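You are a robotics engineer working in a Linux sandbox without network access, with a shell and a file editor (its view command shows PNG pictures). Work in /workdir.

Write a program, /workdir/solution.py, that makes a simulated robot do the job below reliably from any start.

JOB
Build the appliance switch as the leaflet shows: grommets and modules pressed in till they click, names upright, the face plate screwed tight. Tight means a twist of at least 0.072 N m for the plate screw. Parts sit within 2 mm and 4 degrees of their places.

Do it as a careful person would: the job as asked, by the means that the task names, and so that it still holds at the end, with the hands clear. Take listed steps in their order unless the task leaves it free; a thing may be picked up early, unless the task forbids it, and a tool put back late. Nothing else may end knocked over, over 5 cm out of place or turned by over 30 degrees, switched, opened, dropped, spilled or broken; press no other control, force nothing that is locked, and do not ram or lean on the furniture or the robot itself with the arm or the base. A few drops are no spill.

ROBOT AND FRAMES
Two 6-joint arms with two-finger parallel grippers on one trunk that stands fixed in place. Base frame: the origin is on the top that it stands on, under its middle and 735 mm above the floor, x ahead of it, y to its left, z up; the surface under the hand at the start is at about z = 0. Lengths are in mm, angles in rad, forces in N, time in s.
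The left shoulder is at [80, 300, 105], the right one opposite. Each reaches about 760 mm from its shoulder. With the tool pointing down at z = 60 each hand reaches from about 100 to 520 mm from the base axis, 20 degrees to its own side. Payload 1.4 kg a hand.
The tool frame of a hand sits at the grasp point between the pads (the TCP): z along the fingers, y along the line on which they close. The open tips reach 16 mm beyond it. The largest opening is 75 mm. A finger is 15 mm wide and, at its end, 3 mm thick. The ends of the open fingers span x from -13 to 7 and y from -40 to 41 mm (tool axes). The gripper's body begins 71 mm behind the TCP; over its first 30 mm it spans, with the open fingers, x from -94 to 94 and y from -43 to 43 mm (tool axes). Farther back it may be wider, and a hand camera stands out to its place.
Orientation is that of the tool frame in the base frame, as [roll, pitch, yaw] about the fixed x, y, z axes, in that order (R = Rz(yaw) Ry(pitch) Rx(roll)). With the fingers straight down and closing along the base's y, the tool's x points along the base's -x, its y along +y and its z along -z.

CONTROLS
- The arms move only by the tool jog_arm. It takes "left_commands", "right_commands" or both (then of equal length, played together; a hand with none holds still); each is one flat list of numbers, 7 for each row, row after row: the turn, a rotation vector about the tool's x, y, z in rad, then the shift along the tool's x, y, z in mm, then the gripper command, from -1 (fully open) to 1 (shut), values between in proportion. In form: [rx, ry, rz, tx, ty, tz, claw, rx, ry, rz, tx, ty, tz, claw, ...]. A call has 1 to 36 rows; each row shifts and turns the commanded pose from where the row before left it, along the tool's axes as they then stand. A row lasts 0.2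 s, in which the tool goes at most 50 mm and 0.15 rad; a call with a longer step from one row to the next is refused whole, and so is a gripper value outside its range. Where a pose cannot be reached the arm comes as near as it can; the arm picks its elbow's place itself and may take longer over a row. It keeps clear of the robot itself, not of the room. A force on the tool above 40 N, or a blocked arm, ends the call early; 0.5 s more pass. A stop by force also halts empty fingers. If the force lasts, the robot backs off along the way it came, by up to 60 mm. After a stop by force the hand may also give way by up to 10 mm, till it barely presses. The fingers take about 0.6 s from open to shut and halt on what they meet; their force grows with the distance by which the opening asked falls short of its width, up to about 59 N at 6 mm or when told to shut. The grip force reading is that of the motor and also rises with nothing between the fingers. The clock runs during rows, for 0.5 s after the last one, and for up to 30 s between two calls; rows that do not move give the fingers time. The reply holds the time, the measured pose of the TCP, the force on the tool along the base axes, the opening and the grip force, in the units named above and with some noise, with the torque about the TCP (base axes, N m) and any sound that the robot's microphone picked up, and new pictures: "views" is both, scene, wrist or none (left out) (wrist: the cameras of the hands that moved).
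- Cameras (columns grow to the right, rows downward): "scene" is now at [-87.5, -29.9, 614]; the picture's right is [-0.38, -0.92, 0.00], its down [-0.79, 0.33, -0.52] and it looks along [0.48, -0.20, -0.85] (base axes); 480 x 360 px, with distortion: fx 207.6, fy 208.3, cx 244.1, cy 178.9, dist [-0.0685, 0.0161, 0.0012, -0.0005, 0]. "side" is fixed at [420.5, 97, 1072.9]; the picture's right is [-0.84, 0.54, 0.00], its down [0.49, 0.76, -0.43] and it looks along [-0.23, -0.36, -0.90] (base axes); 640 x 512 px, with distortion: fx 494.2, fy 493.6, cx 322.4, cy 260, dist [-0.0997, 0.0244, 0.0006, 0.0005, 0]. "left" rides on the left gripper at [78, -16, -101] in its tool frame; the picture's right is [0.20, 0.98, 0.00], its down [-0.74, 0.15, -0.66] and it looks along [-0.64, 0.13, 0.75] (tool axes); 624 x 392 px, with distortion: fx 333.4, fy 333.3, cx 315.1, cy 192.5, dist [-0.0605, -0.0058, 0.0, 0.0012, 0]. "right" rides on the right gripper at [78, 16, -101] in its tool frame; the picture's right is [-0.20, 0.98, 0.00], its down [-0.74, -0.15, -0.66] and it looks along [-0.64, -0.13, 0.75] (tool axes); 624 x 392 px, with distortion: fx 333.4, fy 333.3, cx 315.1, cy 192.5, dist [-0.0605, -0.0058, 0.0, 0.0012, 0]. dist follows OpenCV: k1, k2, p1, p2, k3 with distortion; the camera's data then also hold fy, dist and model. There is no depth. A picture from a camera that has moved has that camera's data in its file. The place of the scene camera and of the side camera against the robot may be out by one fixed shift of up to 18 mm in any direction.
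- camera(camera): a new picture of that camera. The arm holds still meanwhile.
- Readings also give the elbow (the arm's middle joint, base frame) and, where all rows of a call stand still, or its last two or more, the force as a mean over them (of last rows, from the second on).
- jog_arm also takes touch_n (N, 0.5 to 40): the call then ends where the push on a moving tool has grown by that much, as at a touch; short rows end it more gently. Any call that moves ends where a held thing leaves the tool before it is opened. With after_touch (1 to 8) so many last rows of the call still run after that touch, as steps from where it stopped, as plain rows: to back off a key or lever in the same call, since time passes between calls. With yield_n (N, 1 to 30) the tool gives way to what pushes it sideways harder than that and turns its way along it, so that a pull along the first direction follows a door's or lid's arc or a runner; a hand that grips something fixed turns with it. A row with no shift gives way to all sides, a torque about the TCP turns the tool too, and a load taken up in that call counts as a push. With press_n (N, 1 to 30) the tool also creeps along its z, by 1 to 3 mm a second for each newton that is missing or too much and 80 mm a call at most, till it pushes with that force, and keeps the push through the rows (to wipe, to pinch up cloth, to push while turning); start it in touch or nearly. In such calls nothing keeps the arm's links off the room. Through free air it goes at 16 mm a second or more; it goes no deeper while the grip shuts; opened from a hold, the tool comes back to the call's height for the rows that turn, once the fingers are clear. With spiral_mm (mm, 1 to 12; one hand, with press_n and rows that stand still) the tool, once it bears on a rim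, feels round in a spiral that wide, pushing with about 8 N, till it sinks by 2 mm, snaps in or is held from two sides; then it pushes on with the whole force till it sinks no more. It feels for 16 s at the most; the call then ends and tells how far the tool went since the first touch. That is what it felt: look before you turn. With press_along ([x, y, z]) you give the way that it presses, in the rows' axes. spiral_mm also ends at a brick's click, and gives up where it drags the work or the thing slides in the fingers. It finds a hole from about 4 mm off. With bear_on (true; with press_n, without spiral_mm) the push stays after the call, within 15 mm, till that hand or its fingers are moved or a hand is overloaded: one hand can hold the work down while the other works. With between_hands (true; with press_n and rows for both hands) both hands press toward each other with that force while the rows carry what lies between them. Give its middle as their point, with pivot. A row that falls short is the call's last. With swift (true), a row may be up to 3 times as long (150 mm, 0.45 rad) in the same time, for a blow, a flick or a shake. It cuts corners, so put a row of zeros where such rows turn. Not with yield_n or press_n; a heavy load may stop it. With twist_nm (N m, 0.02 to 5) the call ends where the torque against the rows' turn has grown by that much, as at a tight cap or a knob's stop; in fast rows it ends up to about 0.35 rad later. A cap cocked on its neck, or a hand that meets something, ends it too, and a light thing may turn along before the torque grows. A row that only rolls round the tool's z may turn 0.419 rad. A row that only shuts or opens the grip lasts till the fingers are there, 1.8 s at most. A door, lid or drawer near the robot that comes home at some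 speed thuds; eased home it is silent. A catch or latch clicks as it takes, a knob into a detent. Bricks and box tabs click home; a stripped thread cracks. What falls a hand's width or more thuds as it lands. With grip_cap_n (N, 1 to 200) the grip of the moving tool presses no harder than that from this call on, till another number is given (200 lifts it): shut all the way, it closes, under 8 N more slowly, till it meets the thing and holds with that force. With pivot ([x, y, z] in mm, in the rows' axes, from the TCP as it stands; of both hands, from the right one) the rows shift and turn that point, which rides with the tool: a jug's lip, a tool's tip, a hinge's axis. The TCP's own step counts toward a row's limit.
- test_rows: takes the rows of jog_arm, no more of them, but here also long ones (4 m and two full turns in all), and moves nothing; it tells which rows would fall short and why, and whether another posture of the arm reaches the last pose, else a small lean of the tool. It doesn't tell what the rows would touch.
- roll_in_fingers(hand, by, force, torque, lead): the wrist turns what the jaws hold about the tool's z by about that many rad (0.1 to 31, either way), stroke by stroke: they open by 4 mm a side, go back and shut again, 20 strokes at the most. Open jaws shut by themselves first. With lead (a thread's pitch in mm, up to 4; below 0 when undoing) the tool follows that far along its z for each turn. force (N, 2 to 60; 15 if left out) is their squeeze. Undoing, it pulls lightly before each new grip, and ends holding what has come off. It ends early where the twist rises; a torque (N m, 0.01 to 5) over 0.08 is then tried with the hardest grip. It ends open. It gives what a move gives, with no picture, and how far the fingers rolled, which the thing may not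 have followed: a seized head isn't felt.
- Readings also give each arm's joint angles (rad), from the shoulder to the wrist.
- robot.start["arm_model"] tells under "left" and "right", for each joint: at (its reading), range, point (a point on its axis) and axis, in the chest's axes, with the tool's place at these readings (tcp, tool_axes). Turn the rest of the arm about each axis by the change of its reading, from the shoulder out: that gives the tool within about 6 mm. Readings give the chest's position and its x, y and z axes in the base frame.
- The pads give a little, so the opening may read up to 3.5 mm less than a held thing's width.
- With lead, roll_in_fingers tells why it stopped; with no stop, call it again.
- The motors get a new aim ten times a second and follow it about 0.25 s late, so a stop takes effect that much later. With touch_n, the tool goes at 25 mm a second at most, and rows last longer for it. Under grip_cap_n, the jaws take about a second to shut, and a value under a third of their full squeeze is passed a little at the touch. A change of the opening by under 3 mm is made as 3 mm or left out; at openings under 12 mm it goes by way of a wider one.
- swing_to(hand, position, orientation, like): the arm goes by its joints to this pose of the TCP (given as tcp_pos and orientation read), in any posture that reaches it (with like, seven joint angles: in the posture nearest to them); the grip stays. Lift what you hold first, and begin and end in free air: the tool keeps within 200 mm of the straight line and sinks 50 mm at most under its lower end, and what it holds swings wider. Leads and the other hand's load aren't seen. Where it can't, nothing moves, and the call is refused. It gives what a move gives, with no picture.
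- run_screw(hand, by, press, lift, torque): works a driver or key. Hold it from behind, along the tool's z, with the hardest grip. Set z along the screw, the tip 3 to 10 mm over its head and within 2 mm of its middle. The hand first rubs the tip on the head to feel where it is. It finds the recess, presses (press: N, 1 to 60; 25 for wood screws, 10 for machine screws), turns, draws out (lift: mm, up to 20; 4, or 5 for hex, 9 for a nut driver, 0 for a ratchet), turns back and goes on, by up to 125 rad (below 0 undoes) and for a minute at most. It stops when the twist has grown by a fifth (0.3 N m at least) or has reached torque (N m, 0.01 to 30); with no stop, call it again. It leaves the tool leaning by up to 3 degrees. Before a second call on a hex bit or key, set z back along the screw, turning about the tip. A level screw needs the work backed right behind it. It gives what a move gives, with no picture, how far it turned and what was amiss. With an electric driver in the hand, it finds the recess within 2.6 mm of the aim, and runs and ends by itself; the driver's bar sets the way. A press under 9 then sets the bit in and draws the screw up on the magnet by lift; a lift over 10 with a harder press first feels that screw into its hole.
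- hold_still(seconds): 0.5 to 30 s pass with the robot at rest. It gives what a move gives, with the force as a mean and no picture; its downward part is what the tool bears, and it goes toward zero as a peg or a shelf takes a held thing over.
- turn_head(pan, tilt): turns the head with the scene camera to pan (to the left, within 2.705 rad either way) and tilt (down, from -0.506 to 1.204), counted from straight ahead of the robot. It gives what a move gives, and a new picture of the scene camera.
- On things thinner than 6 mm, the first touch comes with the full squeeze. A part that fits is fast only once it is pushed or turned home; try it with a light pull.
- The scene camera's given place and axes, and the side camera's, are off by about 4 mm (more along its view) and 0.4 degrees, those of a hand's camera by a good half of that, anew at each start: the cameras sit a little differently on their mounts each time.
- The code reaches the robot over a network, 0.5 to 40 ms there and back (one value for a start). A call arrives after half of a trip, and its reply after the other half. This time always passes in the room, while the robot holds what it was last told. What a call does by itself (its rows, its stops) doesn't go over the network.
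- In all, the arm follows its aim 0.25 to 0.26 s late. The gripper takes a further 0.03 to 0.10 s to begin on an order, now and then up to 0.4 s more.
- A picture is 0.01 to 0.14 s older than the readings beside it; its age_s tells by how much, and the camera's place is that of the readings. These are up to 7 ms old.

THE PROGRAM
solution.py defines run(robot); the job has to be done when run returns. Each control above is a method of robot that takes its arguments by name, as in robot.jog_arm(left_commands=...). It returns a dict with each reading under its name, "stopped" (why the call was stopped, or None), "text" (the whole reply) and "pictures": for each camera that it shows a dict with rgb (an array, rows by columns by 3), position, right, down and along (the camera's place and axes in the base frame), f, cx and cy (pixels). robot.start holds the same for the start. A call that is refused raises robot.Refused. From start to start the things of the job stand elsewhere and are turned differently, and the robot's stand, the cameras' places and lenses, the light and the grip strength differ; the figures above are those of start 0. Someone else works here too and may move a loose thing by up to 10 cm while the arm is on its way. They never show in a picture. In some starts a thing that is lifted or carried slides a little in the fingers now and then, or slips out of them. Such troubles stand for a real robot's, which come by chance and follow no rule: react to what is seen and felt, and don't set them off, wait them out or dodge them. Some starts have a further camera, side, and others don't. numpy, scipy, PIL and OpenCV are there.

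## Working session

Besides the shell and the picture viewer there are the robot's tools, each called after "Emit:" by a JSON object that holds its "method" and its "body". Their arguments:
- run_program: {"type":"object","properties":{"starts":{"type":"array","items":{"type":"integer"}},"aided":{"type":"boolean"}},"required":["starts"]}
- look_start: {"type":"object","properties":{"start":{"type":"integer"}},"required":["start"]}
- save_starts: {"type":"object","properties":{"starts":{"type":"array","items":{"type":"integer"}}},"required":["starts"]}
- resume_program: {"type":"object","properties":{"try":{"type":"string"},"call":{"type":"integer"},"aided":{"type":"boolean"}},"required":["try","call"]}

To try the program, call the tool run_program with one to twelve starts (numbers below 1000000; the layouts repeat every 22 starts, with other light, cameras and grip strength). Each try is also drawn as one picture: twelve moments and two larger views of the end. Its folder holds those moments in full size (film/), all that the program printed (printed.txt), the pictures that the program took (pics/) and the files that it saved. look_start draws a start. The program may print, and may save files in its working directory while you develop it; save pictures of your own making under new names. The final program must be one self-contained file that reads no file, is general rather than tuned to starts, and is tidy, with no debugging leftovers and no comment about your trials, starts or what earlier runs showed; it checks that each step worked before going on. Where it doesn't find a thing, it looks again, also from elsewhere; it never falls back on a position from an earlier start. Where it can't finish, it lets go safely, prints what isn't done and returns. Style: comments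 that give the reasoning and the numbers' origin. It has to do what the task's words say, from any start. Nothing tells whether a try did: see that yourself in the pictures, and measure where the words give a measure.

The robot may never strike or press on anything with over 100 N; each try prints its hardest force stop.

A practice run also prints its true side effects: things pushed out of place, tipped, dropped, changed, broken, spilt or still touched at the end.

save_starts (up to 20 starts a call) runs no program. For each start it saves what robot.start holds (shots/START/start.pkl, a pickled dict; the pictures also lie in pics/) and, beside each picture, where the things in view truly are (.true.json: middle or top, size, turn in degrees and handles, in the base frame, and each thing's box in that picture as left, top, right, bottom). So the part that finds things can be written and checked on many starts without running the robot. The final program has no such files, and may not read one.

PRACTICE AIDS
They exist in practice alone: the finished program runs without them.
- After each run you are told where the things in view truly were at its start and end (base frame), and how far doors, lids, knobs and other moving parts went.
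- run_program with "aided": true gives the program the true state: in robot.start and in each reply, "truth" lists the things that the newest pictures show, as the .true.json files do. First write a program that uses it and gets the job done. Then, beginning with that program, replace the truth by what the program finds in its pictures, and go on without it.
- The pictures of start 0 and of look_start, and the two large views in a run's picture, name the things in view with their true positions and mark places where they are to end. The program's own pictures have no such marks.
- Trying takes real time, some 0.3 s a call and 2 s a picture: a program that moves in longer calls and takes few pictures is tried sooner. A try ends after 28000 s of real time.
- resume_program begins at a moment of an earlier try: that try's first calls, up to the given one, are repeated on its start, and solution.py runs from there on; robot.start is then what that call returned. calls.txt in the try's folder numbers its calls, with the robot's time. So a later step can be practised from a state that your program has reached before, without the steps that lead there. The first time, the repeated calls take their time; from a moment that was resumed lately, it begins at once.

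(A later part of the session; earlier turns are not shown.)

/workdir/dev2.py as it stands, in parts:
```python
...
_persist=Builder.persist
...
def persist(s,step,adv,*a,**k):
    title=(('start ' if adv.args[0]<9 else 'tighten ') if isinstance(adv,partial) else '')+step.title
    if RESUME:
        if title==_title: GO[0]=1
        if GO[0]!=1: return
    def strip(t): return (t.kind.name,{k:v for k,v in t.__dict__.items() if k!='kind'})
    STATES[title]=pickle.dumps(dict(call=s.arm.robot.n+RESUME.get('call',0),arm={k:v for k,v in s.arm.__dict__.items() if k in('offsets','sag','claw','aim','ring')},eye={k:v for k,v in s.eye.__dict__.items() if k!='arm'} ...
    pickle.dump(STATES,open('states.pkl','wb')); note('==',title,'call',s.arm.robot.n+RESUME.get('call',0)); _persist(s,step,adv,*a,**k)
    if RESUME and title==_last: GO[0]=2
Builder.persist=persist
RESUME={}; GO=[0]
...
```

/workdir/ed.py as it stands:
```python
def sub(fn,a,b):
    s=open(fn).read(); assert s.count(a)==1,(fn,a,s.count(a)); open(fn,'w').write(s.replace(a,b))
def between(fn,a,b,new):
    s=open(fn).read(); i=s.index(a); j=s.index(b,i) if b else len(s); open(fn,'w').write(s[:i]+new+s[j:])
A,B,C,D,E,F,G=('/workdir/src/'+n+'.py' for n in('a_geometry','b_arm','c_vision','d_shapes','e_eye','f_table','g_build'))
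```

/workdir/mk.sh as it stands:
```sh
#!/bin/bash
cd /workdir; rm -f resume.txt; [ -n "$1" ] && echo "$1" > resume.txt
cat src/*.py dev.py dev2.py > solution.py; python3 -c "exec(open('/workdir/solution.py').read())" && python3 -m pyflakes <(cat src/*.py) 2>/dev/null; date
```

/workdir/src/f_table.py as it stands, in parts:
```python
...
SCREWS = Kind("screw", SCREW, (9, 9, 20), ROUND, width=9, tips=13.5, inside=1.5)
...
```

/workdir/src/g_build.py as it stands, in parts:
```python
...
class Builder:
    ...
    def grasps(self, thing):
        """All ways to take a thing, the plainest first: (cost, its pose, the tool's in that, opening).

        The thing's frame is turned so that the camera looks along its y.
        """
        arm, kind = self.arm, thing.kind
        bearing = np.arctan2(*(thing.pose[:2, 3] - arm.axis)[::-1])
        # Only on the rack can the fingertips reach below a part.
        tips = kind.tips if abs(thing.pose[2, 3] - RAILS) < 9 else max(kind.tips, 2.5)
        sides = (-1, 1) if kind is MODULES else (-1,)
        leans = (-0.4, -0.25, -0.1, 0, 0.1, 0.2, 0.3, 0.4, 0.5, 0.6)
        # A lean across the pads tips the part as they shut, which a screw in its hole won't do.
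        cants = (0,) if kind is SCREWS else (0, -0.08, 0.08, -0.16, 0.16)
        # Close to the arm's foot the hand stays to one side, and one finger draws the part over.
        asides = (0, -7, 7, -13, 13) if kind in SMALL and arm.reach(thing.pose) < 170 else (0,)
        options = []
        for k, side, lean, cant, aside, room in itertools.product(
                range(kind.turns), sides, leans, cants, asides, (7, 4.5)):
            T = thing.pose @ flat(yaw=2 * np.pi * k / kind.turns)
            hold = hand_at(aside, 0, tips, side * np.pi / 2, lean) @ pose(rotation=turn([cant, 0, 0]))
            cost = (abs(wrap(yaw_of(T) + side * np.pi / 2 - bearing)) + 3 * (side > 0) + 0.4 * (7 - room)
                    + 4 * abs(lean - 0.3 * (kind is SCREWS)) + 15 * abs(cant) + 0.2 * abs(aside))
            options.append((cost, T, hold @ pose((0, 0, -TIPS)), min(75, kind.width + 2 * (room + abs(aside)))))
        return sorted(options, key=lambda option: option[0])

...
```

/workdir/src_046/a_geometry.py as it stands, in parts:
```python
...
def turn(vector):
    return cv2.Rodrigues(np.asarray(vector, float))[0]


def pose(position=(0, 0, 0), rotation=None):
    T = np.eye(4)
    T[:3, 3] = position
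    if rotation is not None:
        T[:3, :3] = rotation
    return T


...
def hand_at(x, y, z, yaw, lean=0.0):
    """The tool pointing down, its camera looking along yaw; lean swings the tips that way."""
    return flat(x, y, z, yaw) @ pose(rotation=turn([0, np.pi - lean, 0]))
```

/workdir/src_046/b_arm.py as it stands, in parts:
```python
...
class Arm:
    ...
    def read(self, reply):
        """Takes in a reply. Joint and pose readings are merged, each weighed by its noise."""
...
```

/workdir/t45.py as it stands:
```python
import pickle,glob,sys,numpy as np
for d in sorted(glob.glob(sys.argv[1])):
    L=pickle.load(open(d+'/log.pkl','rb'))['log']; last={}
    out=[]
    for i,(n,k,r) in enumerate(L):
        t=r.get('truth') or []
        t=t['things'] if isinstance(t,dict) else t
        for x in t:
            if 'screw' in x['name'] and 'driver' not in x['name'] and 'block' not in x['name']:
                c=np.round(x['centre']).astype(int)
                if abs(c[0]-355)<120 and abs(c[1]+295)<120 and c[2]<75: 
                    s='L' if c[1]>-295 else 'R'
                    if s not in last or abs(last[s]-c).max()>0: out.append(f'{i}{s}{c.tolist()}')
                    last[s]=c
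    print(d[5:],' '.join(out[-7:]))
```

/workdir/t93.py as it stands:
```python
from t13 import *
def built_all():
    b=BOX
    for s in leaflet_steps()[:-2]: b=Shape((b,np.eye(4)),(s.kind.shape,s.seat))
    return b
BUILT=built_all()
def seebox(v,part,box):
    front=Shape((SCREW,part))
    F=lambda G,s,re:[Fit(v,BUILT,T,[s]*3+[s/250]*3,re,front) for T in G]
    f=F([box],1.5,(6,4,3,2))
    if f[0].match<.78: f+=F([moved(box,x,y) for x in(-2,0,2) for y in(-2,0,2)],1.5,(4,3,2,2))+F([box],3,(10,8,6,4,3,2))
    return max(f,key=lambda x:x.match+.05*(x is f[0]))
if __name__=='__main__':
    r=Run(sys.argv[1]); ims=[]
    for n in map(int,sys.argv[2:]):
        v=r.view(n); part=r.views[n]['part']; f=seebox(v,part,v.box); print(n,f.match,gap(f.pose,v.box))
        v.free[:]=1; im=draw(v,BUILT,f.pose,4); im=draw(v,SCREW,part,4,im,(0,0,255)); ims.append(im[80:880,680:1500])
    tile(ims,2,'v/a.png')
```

View /workdir/v/a.png

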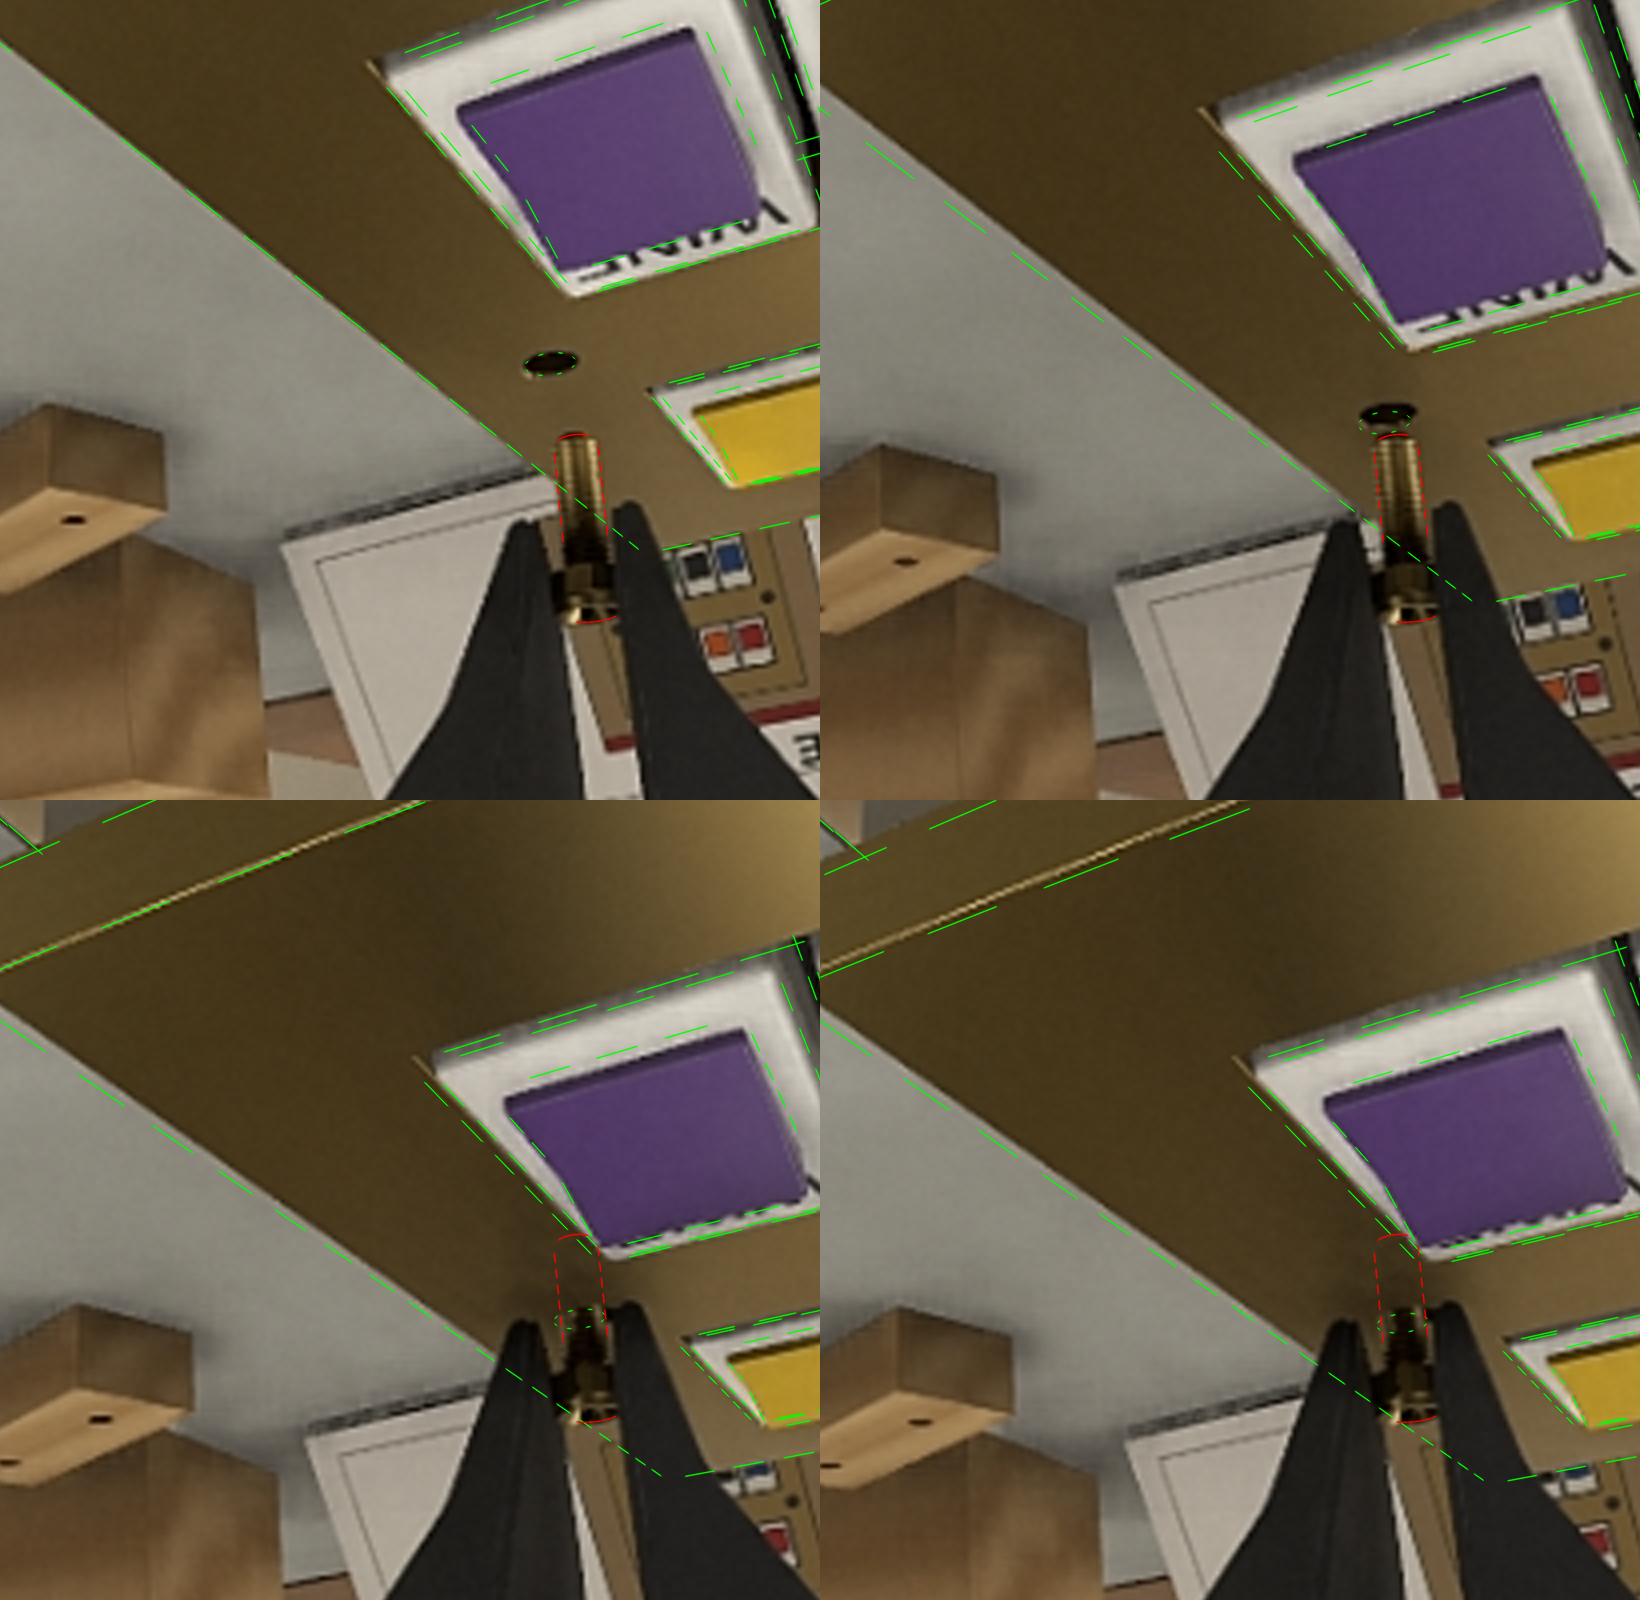

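```bash
cd /workdir; python3 - <<'E'
from ed import *
sub(G,'''            hold = hand_at(aside, 0, tips, side * np.pi / 2, lean) @ pose(rotation=turn([cant, 0, 0]))
''','''            # A leaning tip's corner, 6.5 mm from its middle, must not keep a screw from going in.
            higher = 6.5 * max(np.sin(abs(lean)) - 0.2, 0) if kind is SCREWS else 0
            hold = hand_at(aside, 0, tips + higher, side * np.pi / 2, lean) @ pose(rotation=turn([cant, 0, 0]))
''')
E
grep -n "def hand_points" -A22 src/*.py; ./mk.sh "046_start118|right screw|right screw"
```

```text
src/d_shapes.py:146:def hand_points(opening):
src/d_shapes.py-147-    """Points on the fingers and on the gripper's body with its camera, in the tool's frame."""
src/d_shapes.py-148-    body = list(itertools.product((-94, 105), (-58, 58), (-140, -71)))
src/d_shapes.py-149-    return np.vstack([np.linspace(a, b, 10) for hull in hand_hulls(opening)[1:] + [body]
src/d_shapes.py-150-                      for a, b in itertools.combinations(hull, 2)])
src/d_shapes.py-151-
src/d_shapes.py-152-
src/d_shapes.py-153-BOX = box_shape()
src/d_shapes.py-154-YOKE = frame_shape(24, 65.5, [(0, y) for y in WINDOWS], (17.4, 11.4), 2.4)
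src/d_shapes.py-155-PLATE = frame_shape(73, 73, [(x, 0) for x in ROWS], (19.8, 53.5), 2.7)
src/d_shapes.py-156-MODULE = module_shape()
src/d_shapes.py-157-GROMMET = grommet_shape()
src/d_shapes.py-158-SCREW = screw_shape()
src/d_shapes.py-159-BLOCK = cuboid_shape(15, 35, 20)            # the screws stand in it
src/d_shapes.py-160-STAND = cuboid_shape(35, 52.5, 70)          # the driver stands in it
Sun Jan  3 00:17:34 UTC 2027
```

```bash
cd /workdir; python3 - <<'E'
from ed import *
sub(G,"4 * abs(lean - 0.3 * (kind is SCREWS))","4 * abs(lean - 0.2 * (kind is SCREWS))")
s=open('dev2.py').read()
if 'RESUME and' in s and 'tries_cap' not in s:
    s=s.replace("_persist(s,step,adv,*a,**k)\n","tries_cap=(3,) if RESUME else a; _persist(s,step,adv,*tries_cap,**k)\n")
    open('dev2.py','w').write(s)
E
grep -n tries_cap dev2.py | cut -c1-250; ./mk.sh "046_start118|right screw|right screw"
```

```text
67:    pickle.dump(STATES,open('states.pkl','wb')); note('==',title,'call',s.arm.robot.n+RESUME.get('call',0)); tries_cap=(3,) if RESUME else a; _persist(s,step,adv,*tries_cap,**k)
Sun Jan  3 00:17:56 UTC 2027
```

Emit:
{"method": "resume_program", "body": {"try": "046_start118", "call": 559, "aided": true}}

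```text
start 118: the program ran to its end; ended at 1108 s after 106 calls; force stops 0; side effects: none; picture: runs/051_start118/film.png
truly, at the start (base frame, mm): grid yoke middle [214.0, -59.0, 22.0], turned -98.0 degrees; grid yoke middle [291.0, -69.0, 22.0], turned -98.0 degrees; face plate middle [417.0, -86.0, 22.0], turned -98.0 degrees; cable grommet middle [408.0, -469.0, 8.0], turned -92.0 degrees; cable grommet middle [408.0, -520.0, 8.0], turned -114.0 degrees; oven switch module middle [342.0, -519.0, 17.0], turned -84.0 degrees; hob switch module middle [252.0, -569.0, 17.0], turned -63.0 degrees; hood switch module middle [353.0, -667.0, 17.0], turned -121.0 degrees; boiling tap switch module middle [159.0, -365.0, 17.0], turned -84.0 degrees; fridge switch module middle [143.0, -602.0, 17.0], turned -75.0 degrees; freezer switch module middle [399.0, -580.0, 17.0], turned -96.0 degrees; dishwasher switch module middle [179.0, -505.0, 17.0], turned -68.0 degrees; wine cooler switch module middle [297.0, -466.0, 17.0], turned -111.0 degrees; plate screw middle [475.0, -546.0, 21.0], turned -72.0 degrees; leg socket middle [356.0, 243.0, 28.0], turned -90.0 degrees; levelling foot middle [465.0, 243.0, 21.0], turned -90.0 degrees
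truly, at the end (base frame, mm): grid yoke middle [323.0, -295.0, 52.0], turned -90.0 degrees; grid yoke middle [387.0, -295.0, 52.0], turned -90.0 degrees; face plate middle [355.0, -294.0, 64.0], turned -90.0 degrees; cable grommet middle [367.0, -267.0, 23.0], turned -153.0 degrees; cable grommet middle [367.0, -323.0, 23.0], turned 7.0 degrees; oven switch module middle [387.0, -254.0, 56.0], turned -91.0 degrees; hob switch module middle [387.0, -281.0, 56.0], turned -90.0 degrees; hood switch module middle [387.0, -308.0, 56.0], turned -90.0 degrees; boiling tap switch module middle [387.0, -335.0, 56.0], turned -90.0 degrees; fridge switch module middle [323.0, -254.0, 57.0], turned -91.0 degrees; freezer switch module middle [323.0, -281.0, 56.0], turned -90.0 degrees; dishwasher switch module middle [323.0, -308.0, 56.0], turned -91.0 degrees; wine cooler switch module middle [323.0, -335.0, 56.0], turned -90.0 degrees; leg socket middle [356.0, 243.0, 28.0], turned -90.0 degrees; levelling foot middle [465.0, 243.0, 21.0], turned -90.0 degrees; socket block middle [310.0, 243.0, 9.0], turned -90.0 degrees
truly, parts that move: way bar (green end pushed in: it drives in; red: o slides from -5 (shut) to 5 (open) mm: 5 at the start, 5 to 5 on the way, 5 at the end
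The switch is built.
```

```bash
cd /workdir; cat runs/051_start118/notes.txt | cut -c1-170; python3 t45.py 'runs/051*'; python3 t96.py 051_start118
```

```text
[0 v-1 0s] == right screw call 559
[0 v-1 0s]   plan_grasp [ 463. -549.   12.] yaw -42 z [ 0.   -0.56 -0.83] aside 0 open 23 room 3.3
[2 v0 889s]   confirm screw block 0.96/0.4 [-0.1 -1.6 -0.7 -2.2  5.1  6.5] 
[4 v1 890s]   confirm screw block 1.00/0.8 [ -0.9   1.    0.9 -17.   -2.2  -8. ] 
[10 v2 904s]   confirm screw block 0.98/0.9 [  0.4   1.    0.6 -19.8  -2.8   0.1] 
[18 v3 923s]   confirm screw block 0.98/0.9 [  0.3   0.1   0.  -18.4  -2.    1.5] 
[25 v4 931s]   confirm screw block 0.92/0.9 [ -0.4  -0.3   0.6 -13.5  -4.   -2.4] 
[26 v4 932s]   shut_on 7.70 58.00 held [ 9.7 -0.  26.7] off -0.65
[31 v5 940s]   find_held 1.00 n3 [-0.1  0.6  0.1 31.8 -3.5  0.5] 7.70
[31 v5 940s]   pick_screw done
[33 v6 945s]   see_box [0.64, 0.54, 0.66, 0.56, 0.76, 0.76, 0.42, 0.57] [ 0.1  0.1  0.4  0.3 -3.8  8.2]
[35 v7 950s]   see_box [0.54, 0.45, 0.69, 0.58, 0.7, 0.7, 0.5, 0.48] [-0.8  0.3  0.3  4.5  2.9  3.4]
[35 v7 950s]   see_entry [  0.2   9.   -1.   -1.1  44.9 -10.6]
[38 v7 956s]   feel_plate [ 1.81 -0.63 -0.98]
[40 v8 957s]   see_box [0.6, 0.75, 0.7, 0.62, 0.7, 0.7, 0.43, 0.45] [ 1.2 -0.4  0.1  3.7 -7.1  8. ]
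[44 v9 969s]   see_box [0.57, 0.6, 0.62, 0.5, 0.67, 0.67, 0.58, 0.48] [ 1.3  0.1 -0.   1.7 -5.7  5.1]
[46 v10 975s]   see_box [0.58, 0.61, 0.61, 0.5, 0.68, 0.68, 0.48, 0.53] [ 1.2 -0.  -0.  -0.6 -5.8  6.8]
[46 v10 975s]   line_up [  1.8  -0.4   7.4  -1.3 -45.1   0. ] shift [0. 0.]
[48 v11 979s]   see_box [0.53, 0.6, 0.57, 0.55, 0.64, 0.64, 0.38, 0.55] [ 0.5 -0.1 -0.2  2.9 -4.4  2.2]
[48 v11 979s]   see_entry [  1.7  -0.3   0.7   0.1 -22.7   2.7]
[50 v12 984s]   see_box [0.52, 0.63, 0.6, 0.53, 0.6, 0.62, 0.53, 0.55] [-1.2 -1.1 -0.6  2.1  0.3  2.1]
[50 v12 984s]   see_entry [  2.    0.1   0.3   1.4 -23.    2.7]
[53 v12 989s]   enter on the rim 0
[53 v12 989s]   insert done
[55 v13 991s]   see_box [0.64, 0.48, 0.68, 0.62, 0.76, 0.76, 0.46, 0.51] [ 0.5  0.1  0.1  0.3 -4.2  5.8]
[57 v14 997s]   see_box [0.6, 0.59, 0.6, 0.54, 0.69, 0.69, 0.5, 0.6] [-0.3 -0.3  0.2  1.   0.1  4.2]
[65 v15 1019s]   see_box [0.6, 0.47, 0.65, 0.55, 0.64, 0.64, 0.57, 0.54] [-0.   0.   0.2  1.5 -1.6  3.6]
[65 v15 1019s]   line_up [  0.6  -0.1   8.1 -11.2 -48.7   2. ] shift [-1.37  0.05]
[67 v16 1024s]   see_box [0.55, 0.52, 0.62, 0.53, 0.59, 0.59, 0.55, 0.51] [ 0.1 -0.1  0.2  2.9 -1.5  0.9]
[67 v16 1024s]   see_entry [ -0.   -0.2   0.3  -7.8 -20.4   3. ]
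[69 v17 1028s]   see_box [0.53, 0.45, 0.58, 0.54, 0.62, 0.63, 0.53, 0.54] [-1.1 -0.1 -0.4  2.9  6.8  0.6]
[69 v17 1028s]   see_entry [ -0.1  -0.2   0.1  -8.2 -22.4   1.4]
[72 v17 1034s]   enter on the rim 0
[72 v17 1034s]   insert done
[74 v18 1036s]   see_box [0.58, 0.64, 0.67, 0.58, 0.72, 0.72, 0.45, 0.47] [ 1.1 -0.2 -0.3  3.2 -5.6 10.6]
[83 v19 1061s]   see_box [0.61, 0.59, 0.64, 0.6, 0.67, 0.67, 0.58, 0.48] [ 0.6 -0.2  0.3  0.5 -4.   4.5]
[87 v20 1072s]   see_box [0.62, 0.52, 0.63, 0.6, 0.67, 0.67, 0.6, 0.52] [ 0.6  0.   0.3  0.7 -4.8  4.5]
[91 v21 1084s]   see_box [0.61, 0.48, 0.64, 0.56, 0.67, 0.67, 0.59, 0.52] [ 0.5  0.   0.1 -0.8 -4.1  6.2]
[91 v21 1084s]   line_up [  0.   -0.1   8.4  -3.6 -50.2  -0.6] shift [-1.77  0.48]
[93 v22 1088s]   see_box [0.57, 0.44, 0.61, 0.61, 0.6, 0.6, 0.45, 0.53] [-0.4  0.7  0.2  2.1 -0.7  4.3]
[93 v22 1088s]   see_entry [-0.9  0.1 -4.6  2.2 -8.1  2.2]
[95 v23 1093s]   see_box [0.58, 0.44, 0.58, 0.53, 0.62, 0.62, 0.5, 0.44] [-0.6  0.5  0.3  3.3 -0.3  2.1]
[95 v23 1093s]   see_entry [ -1.5   0.4 -10.9   3.1  16.7   3.9]
[100 v23 1100s]   insert done
[100 v23 1100s]   sits True
051_start118 32L[355, -235, 67] 91R[356, -355, 73] 93R[355, -355, 67]
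051_start118 r 12 lu [ 1.8 -0.4] shift [0. 0.] first [ 3.3 -0.8] second [ 2.7 -0.1] by hole [6. 1.] 0.81 ray -2.2
051_start118 r 17 lu [ 0.6 -0.1] shift [-1.37  0.05] first [ 0.7 -0.4] second [ 0.1 -0.3] by hole [4.  0.8] 0.78 ray -2.2
051_start118 r 23 lu [ 0.  -0.1] shift [-1.77  0.48] IN [ -1.5   0.4 -10.9]
```

```bash
cd /workdir; cat src/c_vision.py src/d_shapes.py
```

```text
# ---------------------------------------------------------------------------------------------
# Seeing: shapes are lists of edge points, laid over a picture and fitted to its edges
# ---------------------------------------------------------------------------------------------

class Shape:
    """Points on a thing's edges with the edges' directions, and the blocks that may hide them."""

    def __init__(self, *parts):
        self.points, self.along, self.facing = (np.zeros((0, 3)) for _ in range(3))
        self.blocks = []                            # (pose, half size)
        for shape, T in parts:
            self.add(apply(T, shape.points), shape.along @ T[:3, :3].T, shape.facing @ T[:3, :3].T)
            self.blocks += [(T @ B, half) for B, half in shape.blocks]

    def add(self, points, along, facing=(0, 0, 0)):
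        self.points = np.vstack([self.points, points])
        self.along = np.vstack([self.along, np.broadcast_to(along, points.shape)])
        self.facing = np.vstack([self.facing, np.broadcast_to(facing, points.shape)])

    def line(self, a, b, count, trim=1.5, facing=(0, 0, 0)):
        """The ends are left out: corners are rounded and blurred."""
        a, b = np.array(a, float), np.array(b, float)
        length = np.linalg.norm(b - a)
        way, piece = (b - a) / length, (length - 2 * trim) / count
        self.add(a + np.outer(trim + (np.arange(count) + 0.5) * piece, way), way * piece, facing)

    def rectangle(self, x, y, z, half_x, half_y, spacing):
        corners = [(x + a * half_x, y + b * half_y, z) for a, b in ((-1, -1), (1, -1), (1, 1), (-1, 1))]
        for a, b, half in zip(corners, corners[1:] + corners[:1], (half_x, half_y) * 2):
            self.line(a, b, max(2, round(2 * half / spacing)))

    def circle(self, x, y, z, radius, count, front_only=False):
        angle = np.arange(count) * 2 * np.pi / count
        out = np.c_[np.cos(angle), np.sin(angle), np.zeros(count)]
        self.add(np.array([x, y, z]) + radius * out, np.cross([0, 0, 0.3 * radius], out), out * front_only)

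    def block(self, xs, ys, zs):
        spans = np.array([xs, ys, zs], float)
        self.blocks.append((pose(spans.mean(1)), abs(spans[:, 1] - spans[:, 0]) / 2))

    def hides(self, points, eye):
        """Which points lie behind a block. Blocks are taken 0.15 mm smaller to spare their edges."""
        hidden = np.zeros(len(points), bool)
        for B, half in self.blocks:
            back = inverse(B)
            start = apply(back, points)
            ray = apply(back, eye) - start + 1e-9
            a, b = (0.15 - half - start) / ray, (half - 0.15 - start) / ray
            hidden |= np.maximum(np.minimum(a, b).max(1), 0) < np.minimum(np.maximum(a, b).min(1), 1)
        return hidden

    def seen_from(self, eye):
        return ~self.hides(self.points, eye) & (((eye - self.points) * self.facing).sum(1) >= 0)


class View:
    """A picture, the camera's pose, and what stands in front of the things."""

    def __init__(self, picture, camera):
        self.image = picture["rgb"].astype(np.float32) / 255
        self.focal = np.array([picture["f"], picture.get("fy", picture["f"])])
        self.centre = np.array([picture["cx"], picture["cy"]])
        self.lens = np.array(picture.get("dist", np.zeros(5)), float)
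        self.camera = camera
        self.free = np.ones(self.image.shape[:2], np.uint8)

    def pixels(self, points):
        """Where points given in the camera's frame show (OpenCV's lens model)."""
        xy = points[..., :2] / np.maximum(points[..., 2:], 1.0)
        x, y = xy[..., :1], xy[..., 1:]
        r2 = np.minimum(x * x + y * y, 2.5)         # the model folds back far outside the picture
        k1, k2, p1, p2, k3 = self.lens
        skew = np.concatenate([2 * p1 * x * y + p2 * (r2 + 2 * x * x),
                               p1 * (r2 + 2 * y * y) + 2 * p2 * x * y], -1)
        return (xy * (1 + r2 * (k1 + r2 * (k2 + r2 * k3))) + skew) * self.focal + self.centre

    def project(self, points):
        return self.pixels(apply(inverse(self.camera), points))

    def cover(self, points, margin=3):
        """Marks the outline of these points, grown by margin pixels, as not to be used."""
        hull = cv2.convexHull(np.clip(self.project(points), -3000, 3000).round().astype(np.int32))
        cv2.fillConvexPoly(self.free, hull, 0)
        cv2.polylines(self.free, [hull], True, 0, 2 * margin)

    def show_brass(self):
        """Redraws the picture with brass light and all that is grey dark, the fingers included.
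        The ratio of yellow to blue is free of the shades and highlights that hide brass's outline."""
        logs = np.log(cv2.GaussianBlur(self.image, (0, 0), 0.6) + 0.02)
        yellow = cv2.morphologyEx(logs[..., :2].mean(2) - logs[..., 2], cv2.MORPH_CLOSE, np.ones((5, 5), np.uint8))
        self.image = np.dstack([np.clip(yellow - np.percentile(yellow, 25), 0, 0.4) + 0.3] * 3).astype(np.float32)
        self.free[:] = 1

    def is_free(self, pixels, border=3):
        u, v = np.moveaxis(np.clip(pixels, -1, 9999).round().astype(int), -1, 0)
        rows, columns = self.free.shape
        inside = (u >= border) & (u < columns - border) & (v >= border) & (v < rows - border)
        return inside & (self.free[v * inside, u * inside] > 0)

    def sample(self, pixels):
        grid = pixels.reshape(len(pixels), -1, 2).astype(np.float32)
        values = cv2.remap(self.image, grid, None, cv2.INTER_CUBIC, borderMode=cv2.BORDER_REPLICATE)
        return values.reshape(*pixels.shape[:-1], 3)

    def colours(self, points):
        """The colours at those of the points that show."""
        pixels = self.project(points)
        return self.sample(pixels)[self.is_free(pixels)]

    def visible(self, shape, T, front=None):
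        """The numbers of the shape's points that show, with the shape at T."""
        eye, points = self.camera[:3, 3], apply(T, shape.points)
        shown = self.is_free(self.project(points)) & shape.seen_from(apply(inverse(T), eye))
        if front is not None:
            shown &= ~front.hides(points, eye)
        return np.nonzero(shown)[0]

    def edges(self, points, along, reach):
        """For each edge point: the normal, the nearest clear edge within reach pixels along that
        normal, and that edge's contrast."""
        pixels = self.project(points)
        tangent = self.project(points + along / 2) - self.project(points - along / 2)
        normal = tangent[:, ::-1] * [1, -1] / (np.linalg.norm(tangent, axis=1, keepdims=True) + 1e-9)
        steps = np.arange(-reach - 1.5, reach + 1.51, 0.5)
        profile = self.sample(pixels[:, None, None] + normal[:, None, None] * steps[:, None, None]
                              + tangent[:, None, None] * np.linspace(-0.4, 0.4, 5)[:, None]).mean(2)
        slope = np.linalg.norm(profile[:, 2:] - profile[:, :-2], axis=2)
        peak = (slope[:, 1:-1] > slope[:, :-2]) & (slope[:, 1:-1] >= slope[:, 2:])
        contrast = peak * slope[:, 1:-1] / (np.linalg.norm(profile[:, 2:-2], axis=2) + 0.1)
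        steps = steps[2:-2]
        best = (np.minimum(contrast, 0.2) * np.exp(-0.5 * (steps / (0.6 * reach)) ** 2)).argmax(1)
        each = np.arange(len(points))
        a, b, c = (slope[each, best + k] for k in range(3))
        shift = steps[best] + 0.25 * (a - c) / np.minimum(a - 2 * b + c, -1e-6)   # parabola's top
        return normal, pixels + normal * np.clip(shift, -reach, reach)[:, None], contrast[each, best]


class Fit:
    """A shape fitted to a view's edges, starting from a guess.

    spread holds the guess's standard deviations (three shifts, three turns, the shape's axes).
    The result: pose; known, the inverse covariance that the edges alone give; shown, the share of
    the shape's edge points that are in view; match, the share of those that lie on an edge.
    """

    def __init__(self, view, shape, guess, spread, reaches=(6, 4, 3, 2), front=None):
        self.pose, self.known, self.match = guess, np.zeros((6, 6)), 0.0
        prior = np.diag(1 / np.square(spread))
        nudges = np.array([0.01] * 3 + [1e-4] * 3)
        for reach in reaches:
            shown = view.visible(shape, self.pose, front)
            eye = apply(inverse(self.pose), view.camera[:3, 3])
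            self.shown = len(shown) / max(1, shape.seen_from(eye).sum())
            if len(shown) < 6:
                self.match = 0.0
                return
            points = shape.points[shown]
            normal, found, contrast = view.edges(apply(self.pose, points),
                                                 shape.along[shown] @ self.pose[:3, :3].T, reach)

            def misses(T):
                return ((view.project(apply(T, points)) - found) * normal).sum(1)

            for _ in range(3):
                miss = misses(self.pose)
                J = np.transpose([misses(self.pose @ from_step(step)) - miss
                                  for step in np.diag(nudges)]) / nudges
                # An edge is good to about 0.4 px; faint and far-off ones count for less.
                weight = np.clip((contrast - 0.015) / 0.08, 0, 1) / (1 + (miss / (0.2 * reach)) ** 2) / 0.4 ** 2
                self.known = J.T @ (J * weight[:, None])
                pull = J.T @ (weight * miss) + prior @ to_step(inverse(guess) @ self.pose)
                self.pose = self.pose @ from_step(-np.linalg.solve(self.known + prior, pull))
            self.match = np.mean((abs(misses(self.pose)) < 0.9) & (contrast > 0.025))


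def search(view, shape, around, radius, yaws, cell=1.5, count=1, least=0.15):
    """Tries the shape at all places within radius of a pose, in that pose's plane, and turned by
    all yaws. Gives the best places' (score, pose), where 1 is an edge under every point.

    The picture is redrawn as seen from above for each height at which the shape has level edges.
    Edge directions are kept as complex numbers of twice their angle, so that dark-to-light and
    light-to-dark agree and crossing edges count against a place.
    """
    level = abs(shape.along[:, 2]) < 0.3 * np.linalg.norm(shape.along, axis=1)
    points, along = shape.points[level], shape.along[level]
    heights = np.round(points[:, 2] / cell) * cell
    rim, half = int(np.linalg.norm(points[:, :2], axis=1).max() / cell) + 1, int(radius / cell)
    steps, size = np.arange(-half - rim, half + rim + 1) * cell, 2 * half + 1
    fields = {}
    for height in set(heights):
        pixels = view.project(apply(around, np.stack(np.broadcast_arrays(steps[:, None], steps, height), -1)))
        top = cv2.GaussianBlur(np.sqrt(np.maximum(view.sample(pixels), 0)), (0, 0), 0.7)
        slope = (cv2.Sobel(top, -1, 0, 1) + 1j * cv2.Sobel(top, -1, 1, 0)).astype(np.complex64)
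        field = (slope ** 2).sum(2) / ((abs(slope) ** 2).sum(2) + 0.15 ** 2) * view.is_free(pixels)
        fields[height] = ndimage.gaussian_filter(field, 0.6)
    eye = apply(inverse(around), view.camera[:3, 3])
    scores = np.zeros((len(yaws), size, size), np.float32)
    for score, yaw in zip(scores, yaws):
        seen = shape.seen_from(apply(flat(yaw=-yaw), eye))[level]
        cells = np.round(apply(flat(yaw=yaw), points[seen])[:, :2] / cell).astype(int) + rim
        phases = -np.exp(-2j * (np.arctan2(along[seen, 1], along[seen, 0]) + yaw)) / seen.sum()
        for (i, j), height, phase in zip(cells, heights[seen], phases.astype(np.complex64)):
            score += (fields[height][i:i + size, j:j + size] * phase).real
    best = scores.max(0)
    peaks = np.argwhere((best == ndimage.maximum_filter(best, int(16 / cell) | 1)) & (best > least))
    return [(best[i, j], around @ flat((i - half) * cell, (j - half) * cell, 0, yaws[scores[:, i, j].argmax()]))
            for i, j in sorted(peaks, key=lambda peak: -best[tuple(peak)])[:count]]


# ---------------------------------------------------------------------------------------------
# The things. Sizes are measured from close pictures. Each frame lies in the middle of the thing's
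# underside, with x toward the leaflet's top; the box's lies on the table under it.
# ---------------------------------------------------------------------------------------------

FLOOR, LEDGE, RIM = 22.0, 48.0, 60.0        # heights in the box
THICK = 8.0                                 # of yokes and plate
RAILS = 18.0                                # the height at which they are laid out
ROWS = (32.0, -32.0)                        # x of the top and the bottom row
WINDOWS = (40.5, 13.5, -13.5, -40.5)        # y of a row's places, left to right
HOLES = ((12.0, 28.0), (12.0, -28.0))       # for the grommets
POSTS = (60.3, -60.3)                       # y of the screws' posts and of the pins
BEZEL = (17.0, 28.6)                        # a module's white part, over its foot
FLANGE = (7.0, 16.0)                        # a grommet's wide part, over its foot
TIPS = 15.5                                 # the fingertips' reach beyond the TCP


def box_shape():
    box = Shape()
    box.rectangle(0, 0, 2, 114.9, 114.9, 10)                    # mat
    box.rectangle(0, 0, 20, 100, 100, 8)                        # board
    box.line((88, -100, 20), (88, 100, 20), 24)                 # red stripe
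    for height, half in ((20, 69.65), (59.6, 69.65), (59.6, 67.3)):
        box.rectangle(0, 0, height, half, half, 8)              # walls
    box.block((-100, 100), (-100, 100), (2, 20))
    box.block((-67.3, 67.3), (-67.3, 67.3), (20, FLOOR))
    for side, (x, y), post in zip((1, -1), HOLES, POSTS):
        box.circle(x, y, FLOOR, 10, 20)
        box.circle(0, post, RIM, 5.1, 12)
        box.line((-67.3, 54.6 * side, 47.8), (67.3, 54.6 * side, 47.8), 18)
        wall = (67.3 * side, 69.65 * side)
        box.block((-69.65, 69.65), wall, (20, 59.6))
        box.block(wall, (-69.65, 69.65), (20, 59.6))
        box.block((-67.3, 67.3), (54.6 * side, 67.3 * side), (45.8, 47.8))
    return box


def frame_shape(half_x, half_y, windows, window_half, hole):
    """A flat part with windows in a line and a hole at each end."""
    frame = Shape()
    for height in (0.3, THICK - 0.3):                           # the edges are slightly rounded
        frame.rectangle(0, 0, height, half_x, half_y, 8)
        for x, y in windows:
            frame.rectangle(x, y, height, *window_half, 7)
    for y in POSTS:
        frame.circle(0, y, THICK - 0.3, hole, 8)
    for axis, half in enumerate((half_x, half_y)):
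        middles = sorted({window[axis] for window in windows})
        ends = [-half] + [m + s * window_half[axis] for m in middles for s in (-1, 1)] + [half]
        for bar in zip(ends[::2], ends[1::2]):
            spans = [(-half_x, half_x), (-half_y, half_y), (0.3, THICK - 0.3)]
            spans[axis] = bar
            frame.block(*spans)
    return frame


def module_shape():
    module, (low, high) = Shape(), BEZEL
    for height in BEZEL:
        module.rectangle(0, 0, height, 19.05, 12.3, 6)
    module.rectangle(0, 0, 0, 17.1, 10.85, 6)
    for a, b in itertools.product((-1, 1), repeat=2):
        module.line((17.1 * a, 10.85 * b, 0), (17.1 * a, 10.85 * b, low), 3)
    # The rocker lies flat at first and then rises toward the name. On the side that faces the
    # camera its outline is where it meets the bezel, on the other side it is its upper edge.
    crest = [(-14, high + 1.5), (-3.5, high + 1.5), (6.2, high + 4.9)]
    for side in (-1, 1):
        module.line((-14, 9.1 * side, high), (6.2, 9.1 * side, high), 4, facing=(0, side, 0))
        for (x0, z0), (x1, z1) in zip(crest, crest[1:]):
            module.line((x0, 9.1 * side, z0), (x1, 9.1 * side, z1), 2, 1, facing=(0, -side, 0))
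    for (x, z), side in ((crest[0], -1), (crest[2], 1)):
        module.line((x, -9.1, high), (x, 9.1, high), 3, facing=(side, 0, 0))
        module.line((x, -9.1, z), (x, 9.1, z), 3, facing=(-side, 0, 0))
    module.block((-19.05, 19.05), (-12.3, 12.3), BEZEL)
    module.block((-17.1, 17.1), (-10.85, 10.85), (0, low))
    module.block((0, 6.2), (-9.1, 9.1), (high, high + 3.5))
    return module


def grommet_shape():
    grommet, (low, high) = Shape(), FLANGE
    grommet.circle(0, 0, high, 6.8, 12)                         # bore
    grommet.circle(0, 0, high, 11.02, 24)                       # top, chamfered
    grommet.circle(0, 0, 13.8, 12.91, 24)
    grommet.circle(0, 0, low, 12.91, 24, front_only=True)
    grommet.circle(0, 0, 0, 9.43, 16, front_only=True)          # stem
    for k, (radius, top) in itertools.product(range(4), ((11.6, high), (12.9, 13.8))):
        half = np.array([radius / np.sqrt(2)] * 2 + [(top - low) / 2])
        grommet.blocks.append((flat(0, 0, (top + low) / 2, k * np.pi / 8), half))
    return grommet


def screw_shape():
    """The outline between the fingers, for a camera on its y side: the sides of the shank, the near
    edge of the foot and the far edge of the head."""
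    screw, angles = Shape(), np.linspace(-0.7, 0.7, 7)
    for side in (-1, 1):
        screw.line((2.4 * side, 0, 0), (2.4 * side, 0, 13), 6, 1)
    out = np.c_[np.sin(angles), np.cos(angles), np.zeros(7)]
    for radius, height in ((2.2, 0.6), (-2.9, 20)):
        screw.add(radius * out + [0, 0, height], np.cross([0, 0, 1], out))
    screw.block((-1.5, 1.5), (-1.5, 1.5), (0, 16))
    return screw


def cuboid_shape(half_x, half_y, height):
    cuboid = Shape()
    for z in (0.2, height - 0.2):
        cuboid.rectangle(0, 0, z, half_x, half_y, 6)
    for x, y in itertools.product((-half_x, half_x), (-half_y, half_y)):
        cuboid.line((x, y, 0), (x, y, height), round(height / 10))
    cuboid.block((-half_x, half_x), (-half_y, half_y), (0, height))
    return cuboid


def finger_edges(opening, eye):
    """The fingers' outlines in the tool's frame. The inner one shows only from beside it."""
    fingers = Shape()
    for side in (-1, 1):
        tip, nail, knee, root, far_tip, far_root = (np.array([
            (5.02, 0.05, 14.59), (5.9, 2.7, 14.68), (6.21, 7.55, -13.25), (6.38, 25.51, -56.35),
            (-7.86, -0.18, 11.97), (-49.33, 2.12, -36.19)]) + [0, opening / 2, 0]) * [1, side, 1]
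        fingers.line(tip, nail, 1, 0.5)
        fingers.line(nail, knee, 6)
        fingers.line(knee, root, 8, 3)
        if side * (tip[1] - eye[1]) > 8:
            fingers.line(tip, far_tip, 2)
            fingers.line(far_tip, far_root, 10, 3)
    return fingers


def hand_hulls(opening):
    """Convex pieces that enclose the fingers and their carriage, in the tool's frame."""
    hulls = [list(itertools.product((-90, -5), (-62, 62), (-75, -60)))]
    # Cuts through a finger: its far side (x), its thickness (y) and where the cut lies (z).
    cuts = ((-7, 2.9, TIPS), (-30, 7.6, -13.3), (-70, 25.5, -56.4), (-70, 25.5, -71))
    for side, pair in itertools.product((-1, 1), zip(cuts, cuts[1:])):
        hulls.append([(x, side * (opening / 2 + y), z) for far, thick, z in pair
                      for x in (6.3, far) for y in (0, thick)])
    return hulls


@lru_cache
def hand_points(opening):
    """Points on the fingers and on the gripper's body with its camera, in the tool's frame."""
    body = list(itertools.product((-94, 105), (-58, 58), (-140, -71)))
    return np.vstack([np.linspace(a, b, 10) for hull in hand_hulls(opening)[1:] + [body]
                      for a, b in itertools.combinations(hull, 2)])


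BOX = box_shape()
YOKE = frame_shape(24, 65.5, [(0, y) for y in WINDOWS], (17.4, 11.4), 2.4)
PLATE = frame_shape(73, 73, [(x, 0) for x in ROWS], (19.8, 53.5), 2.7)
MODULE = module_shape()
GROMMET = grommet_shape()
SCREW = screw_shape()
BLOCK = cuboid_shape(15, 35, 20)            # the screws stand in it
STAND = cuboid_shape(35, 52.5, 70)          # the driver stands in it
```

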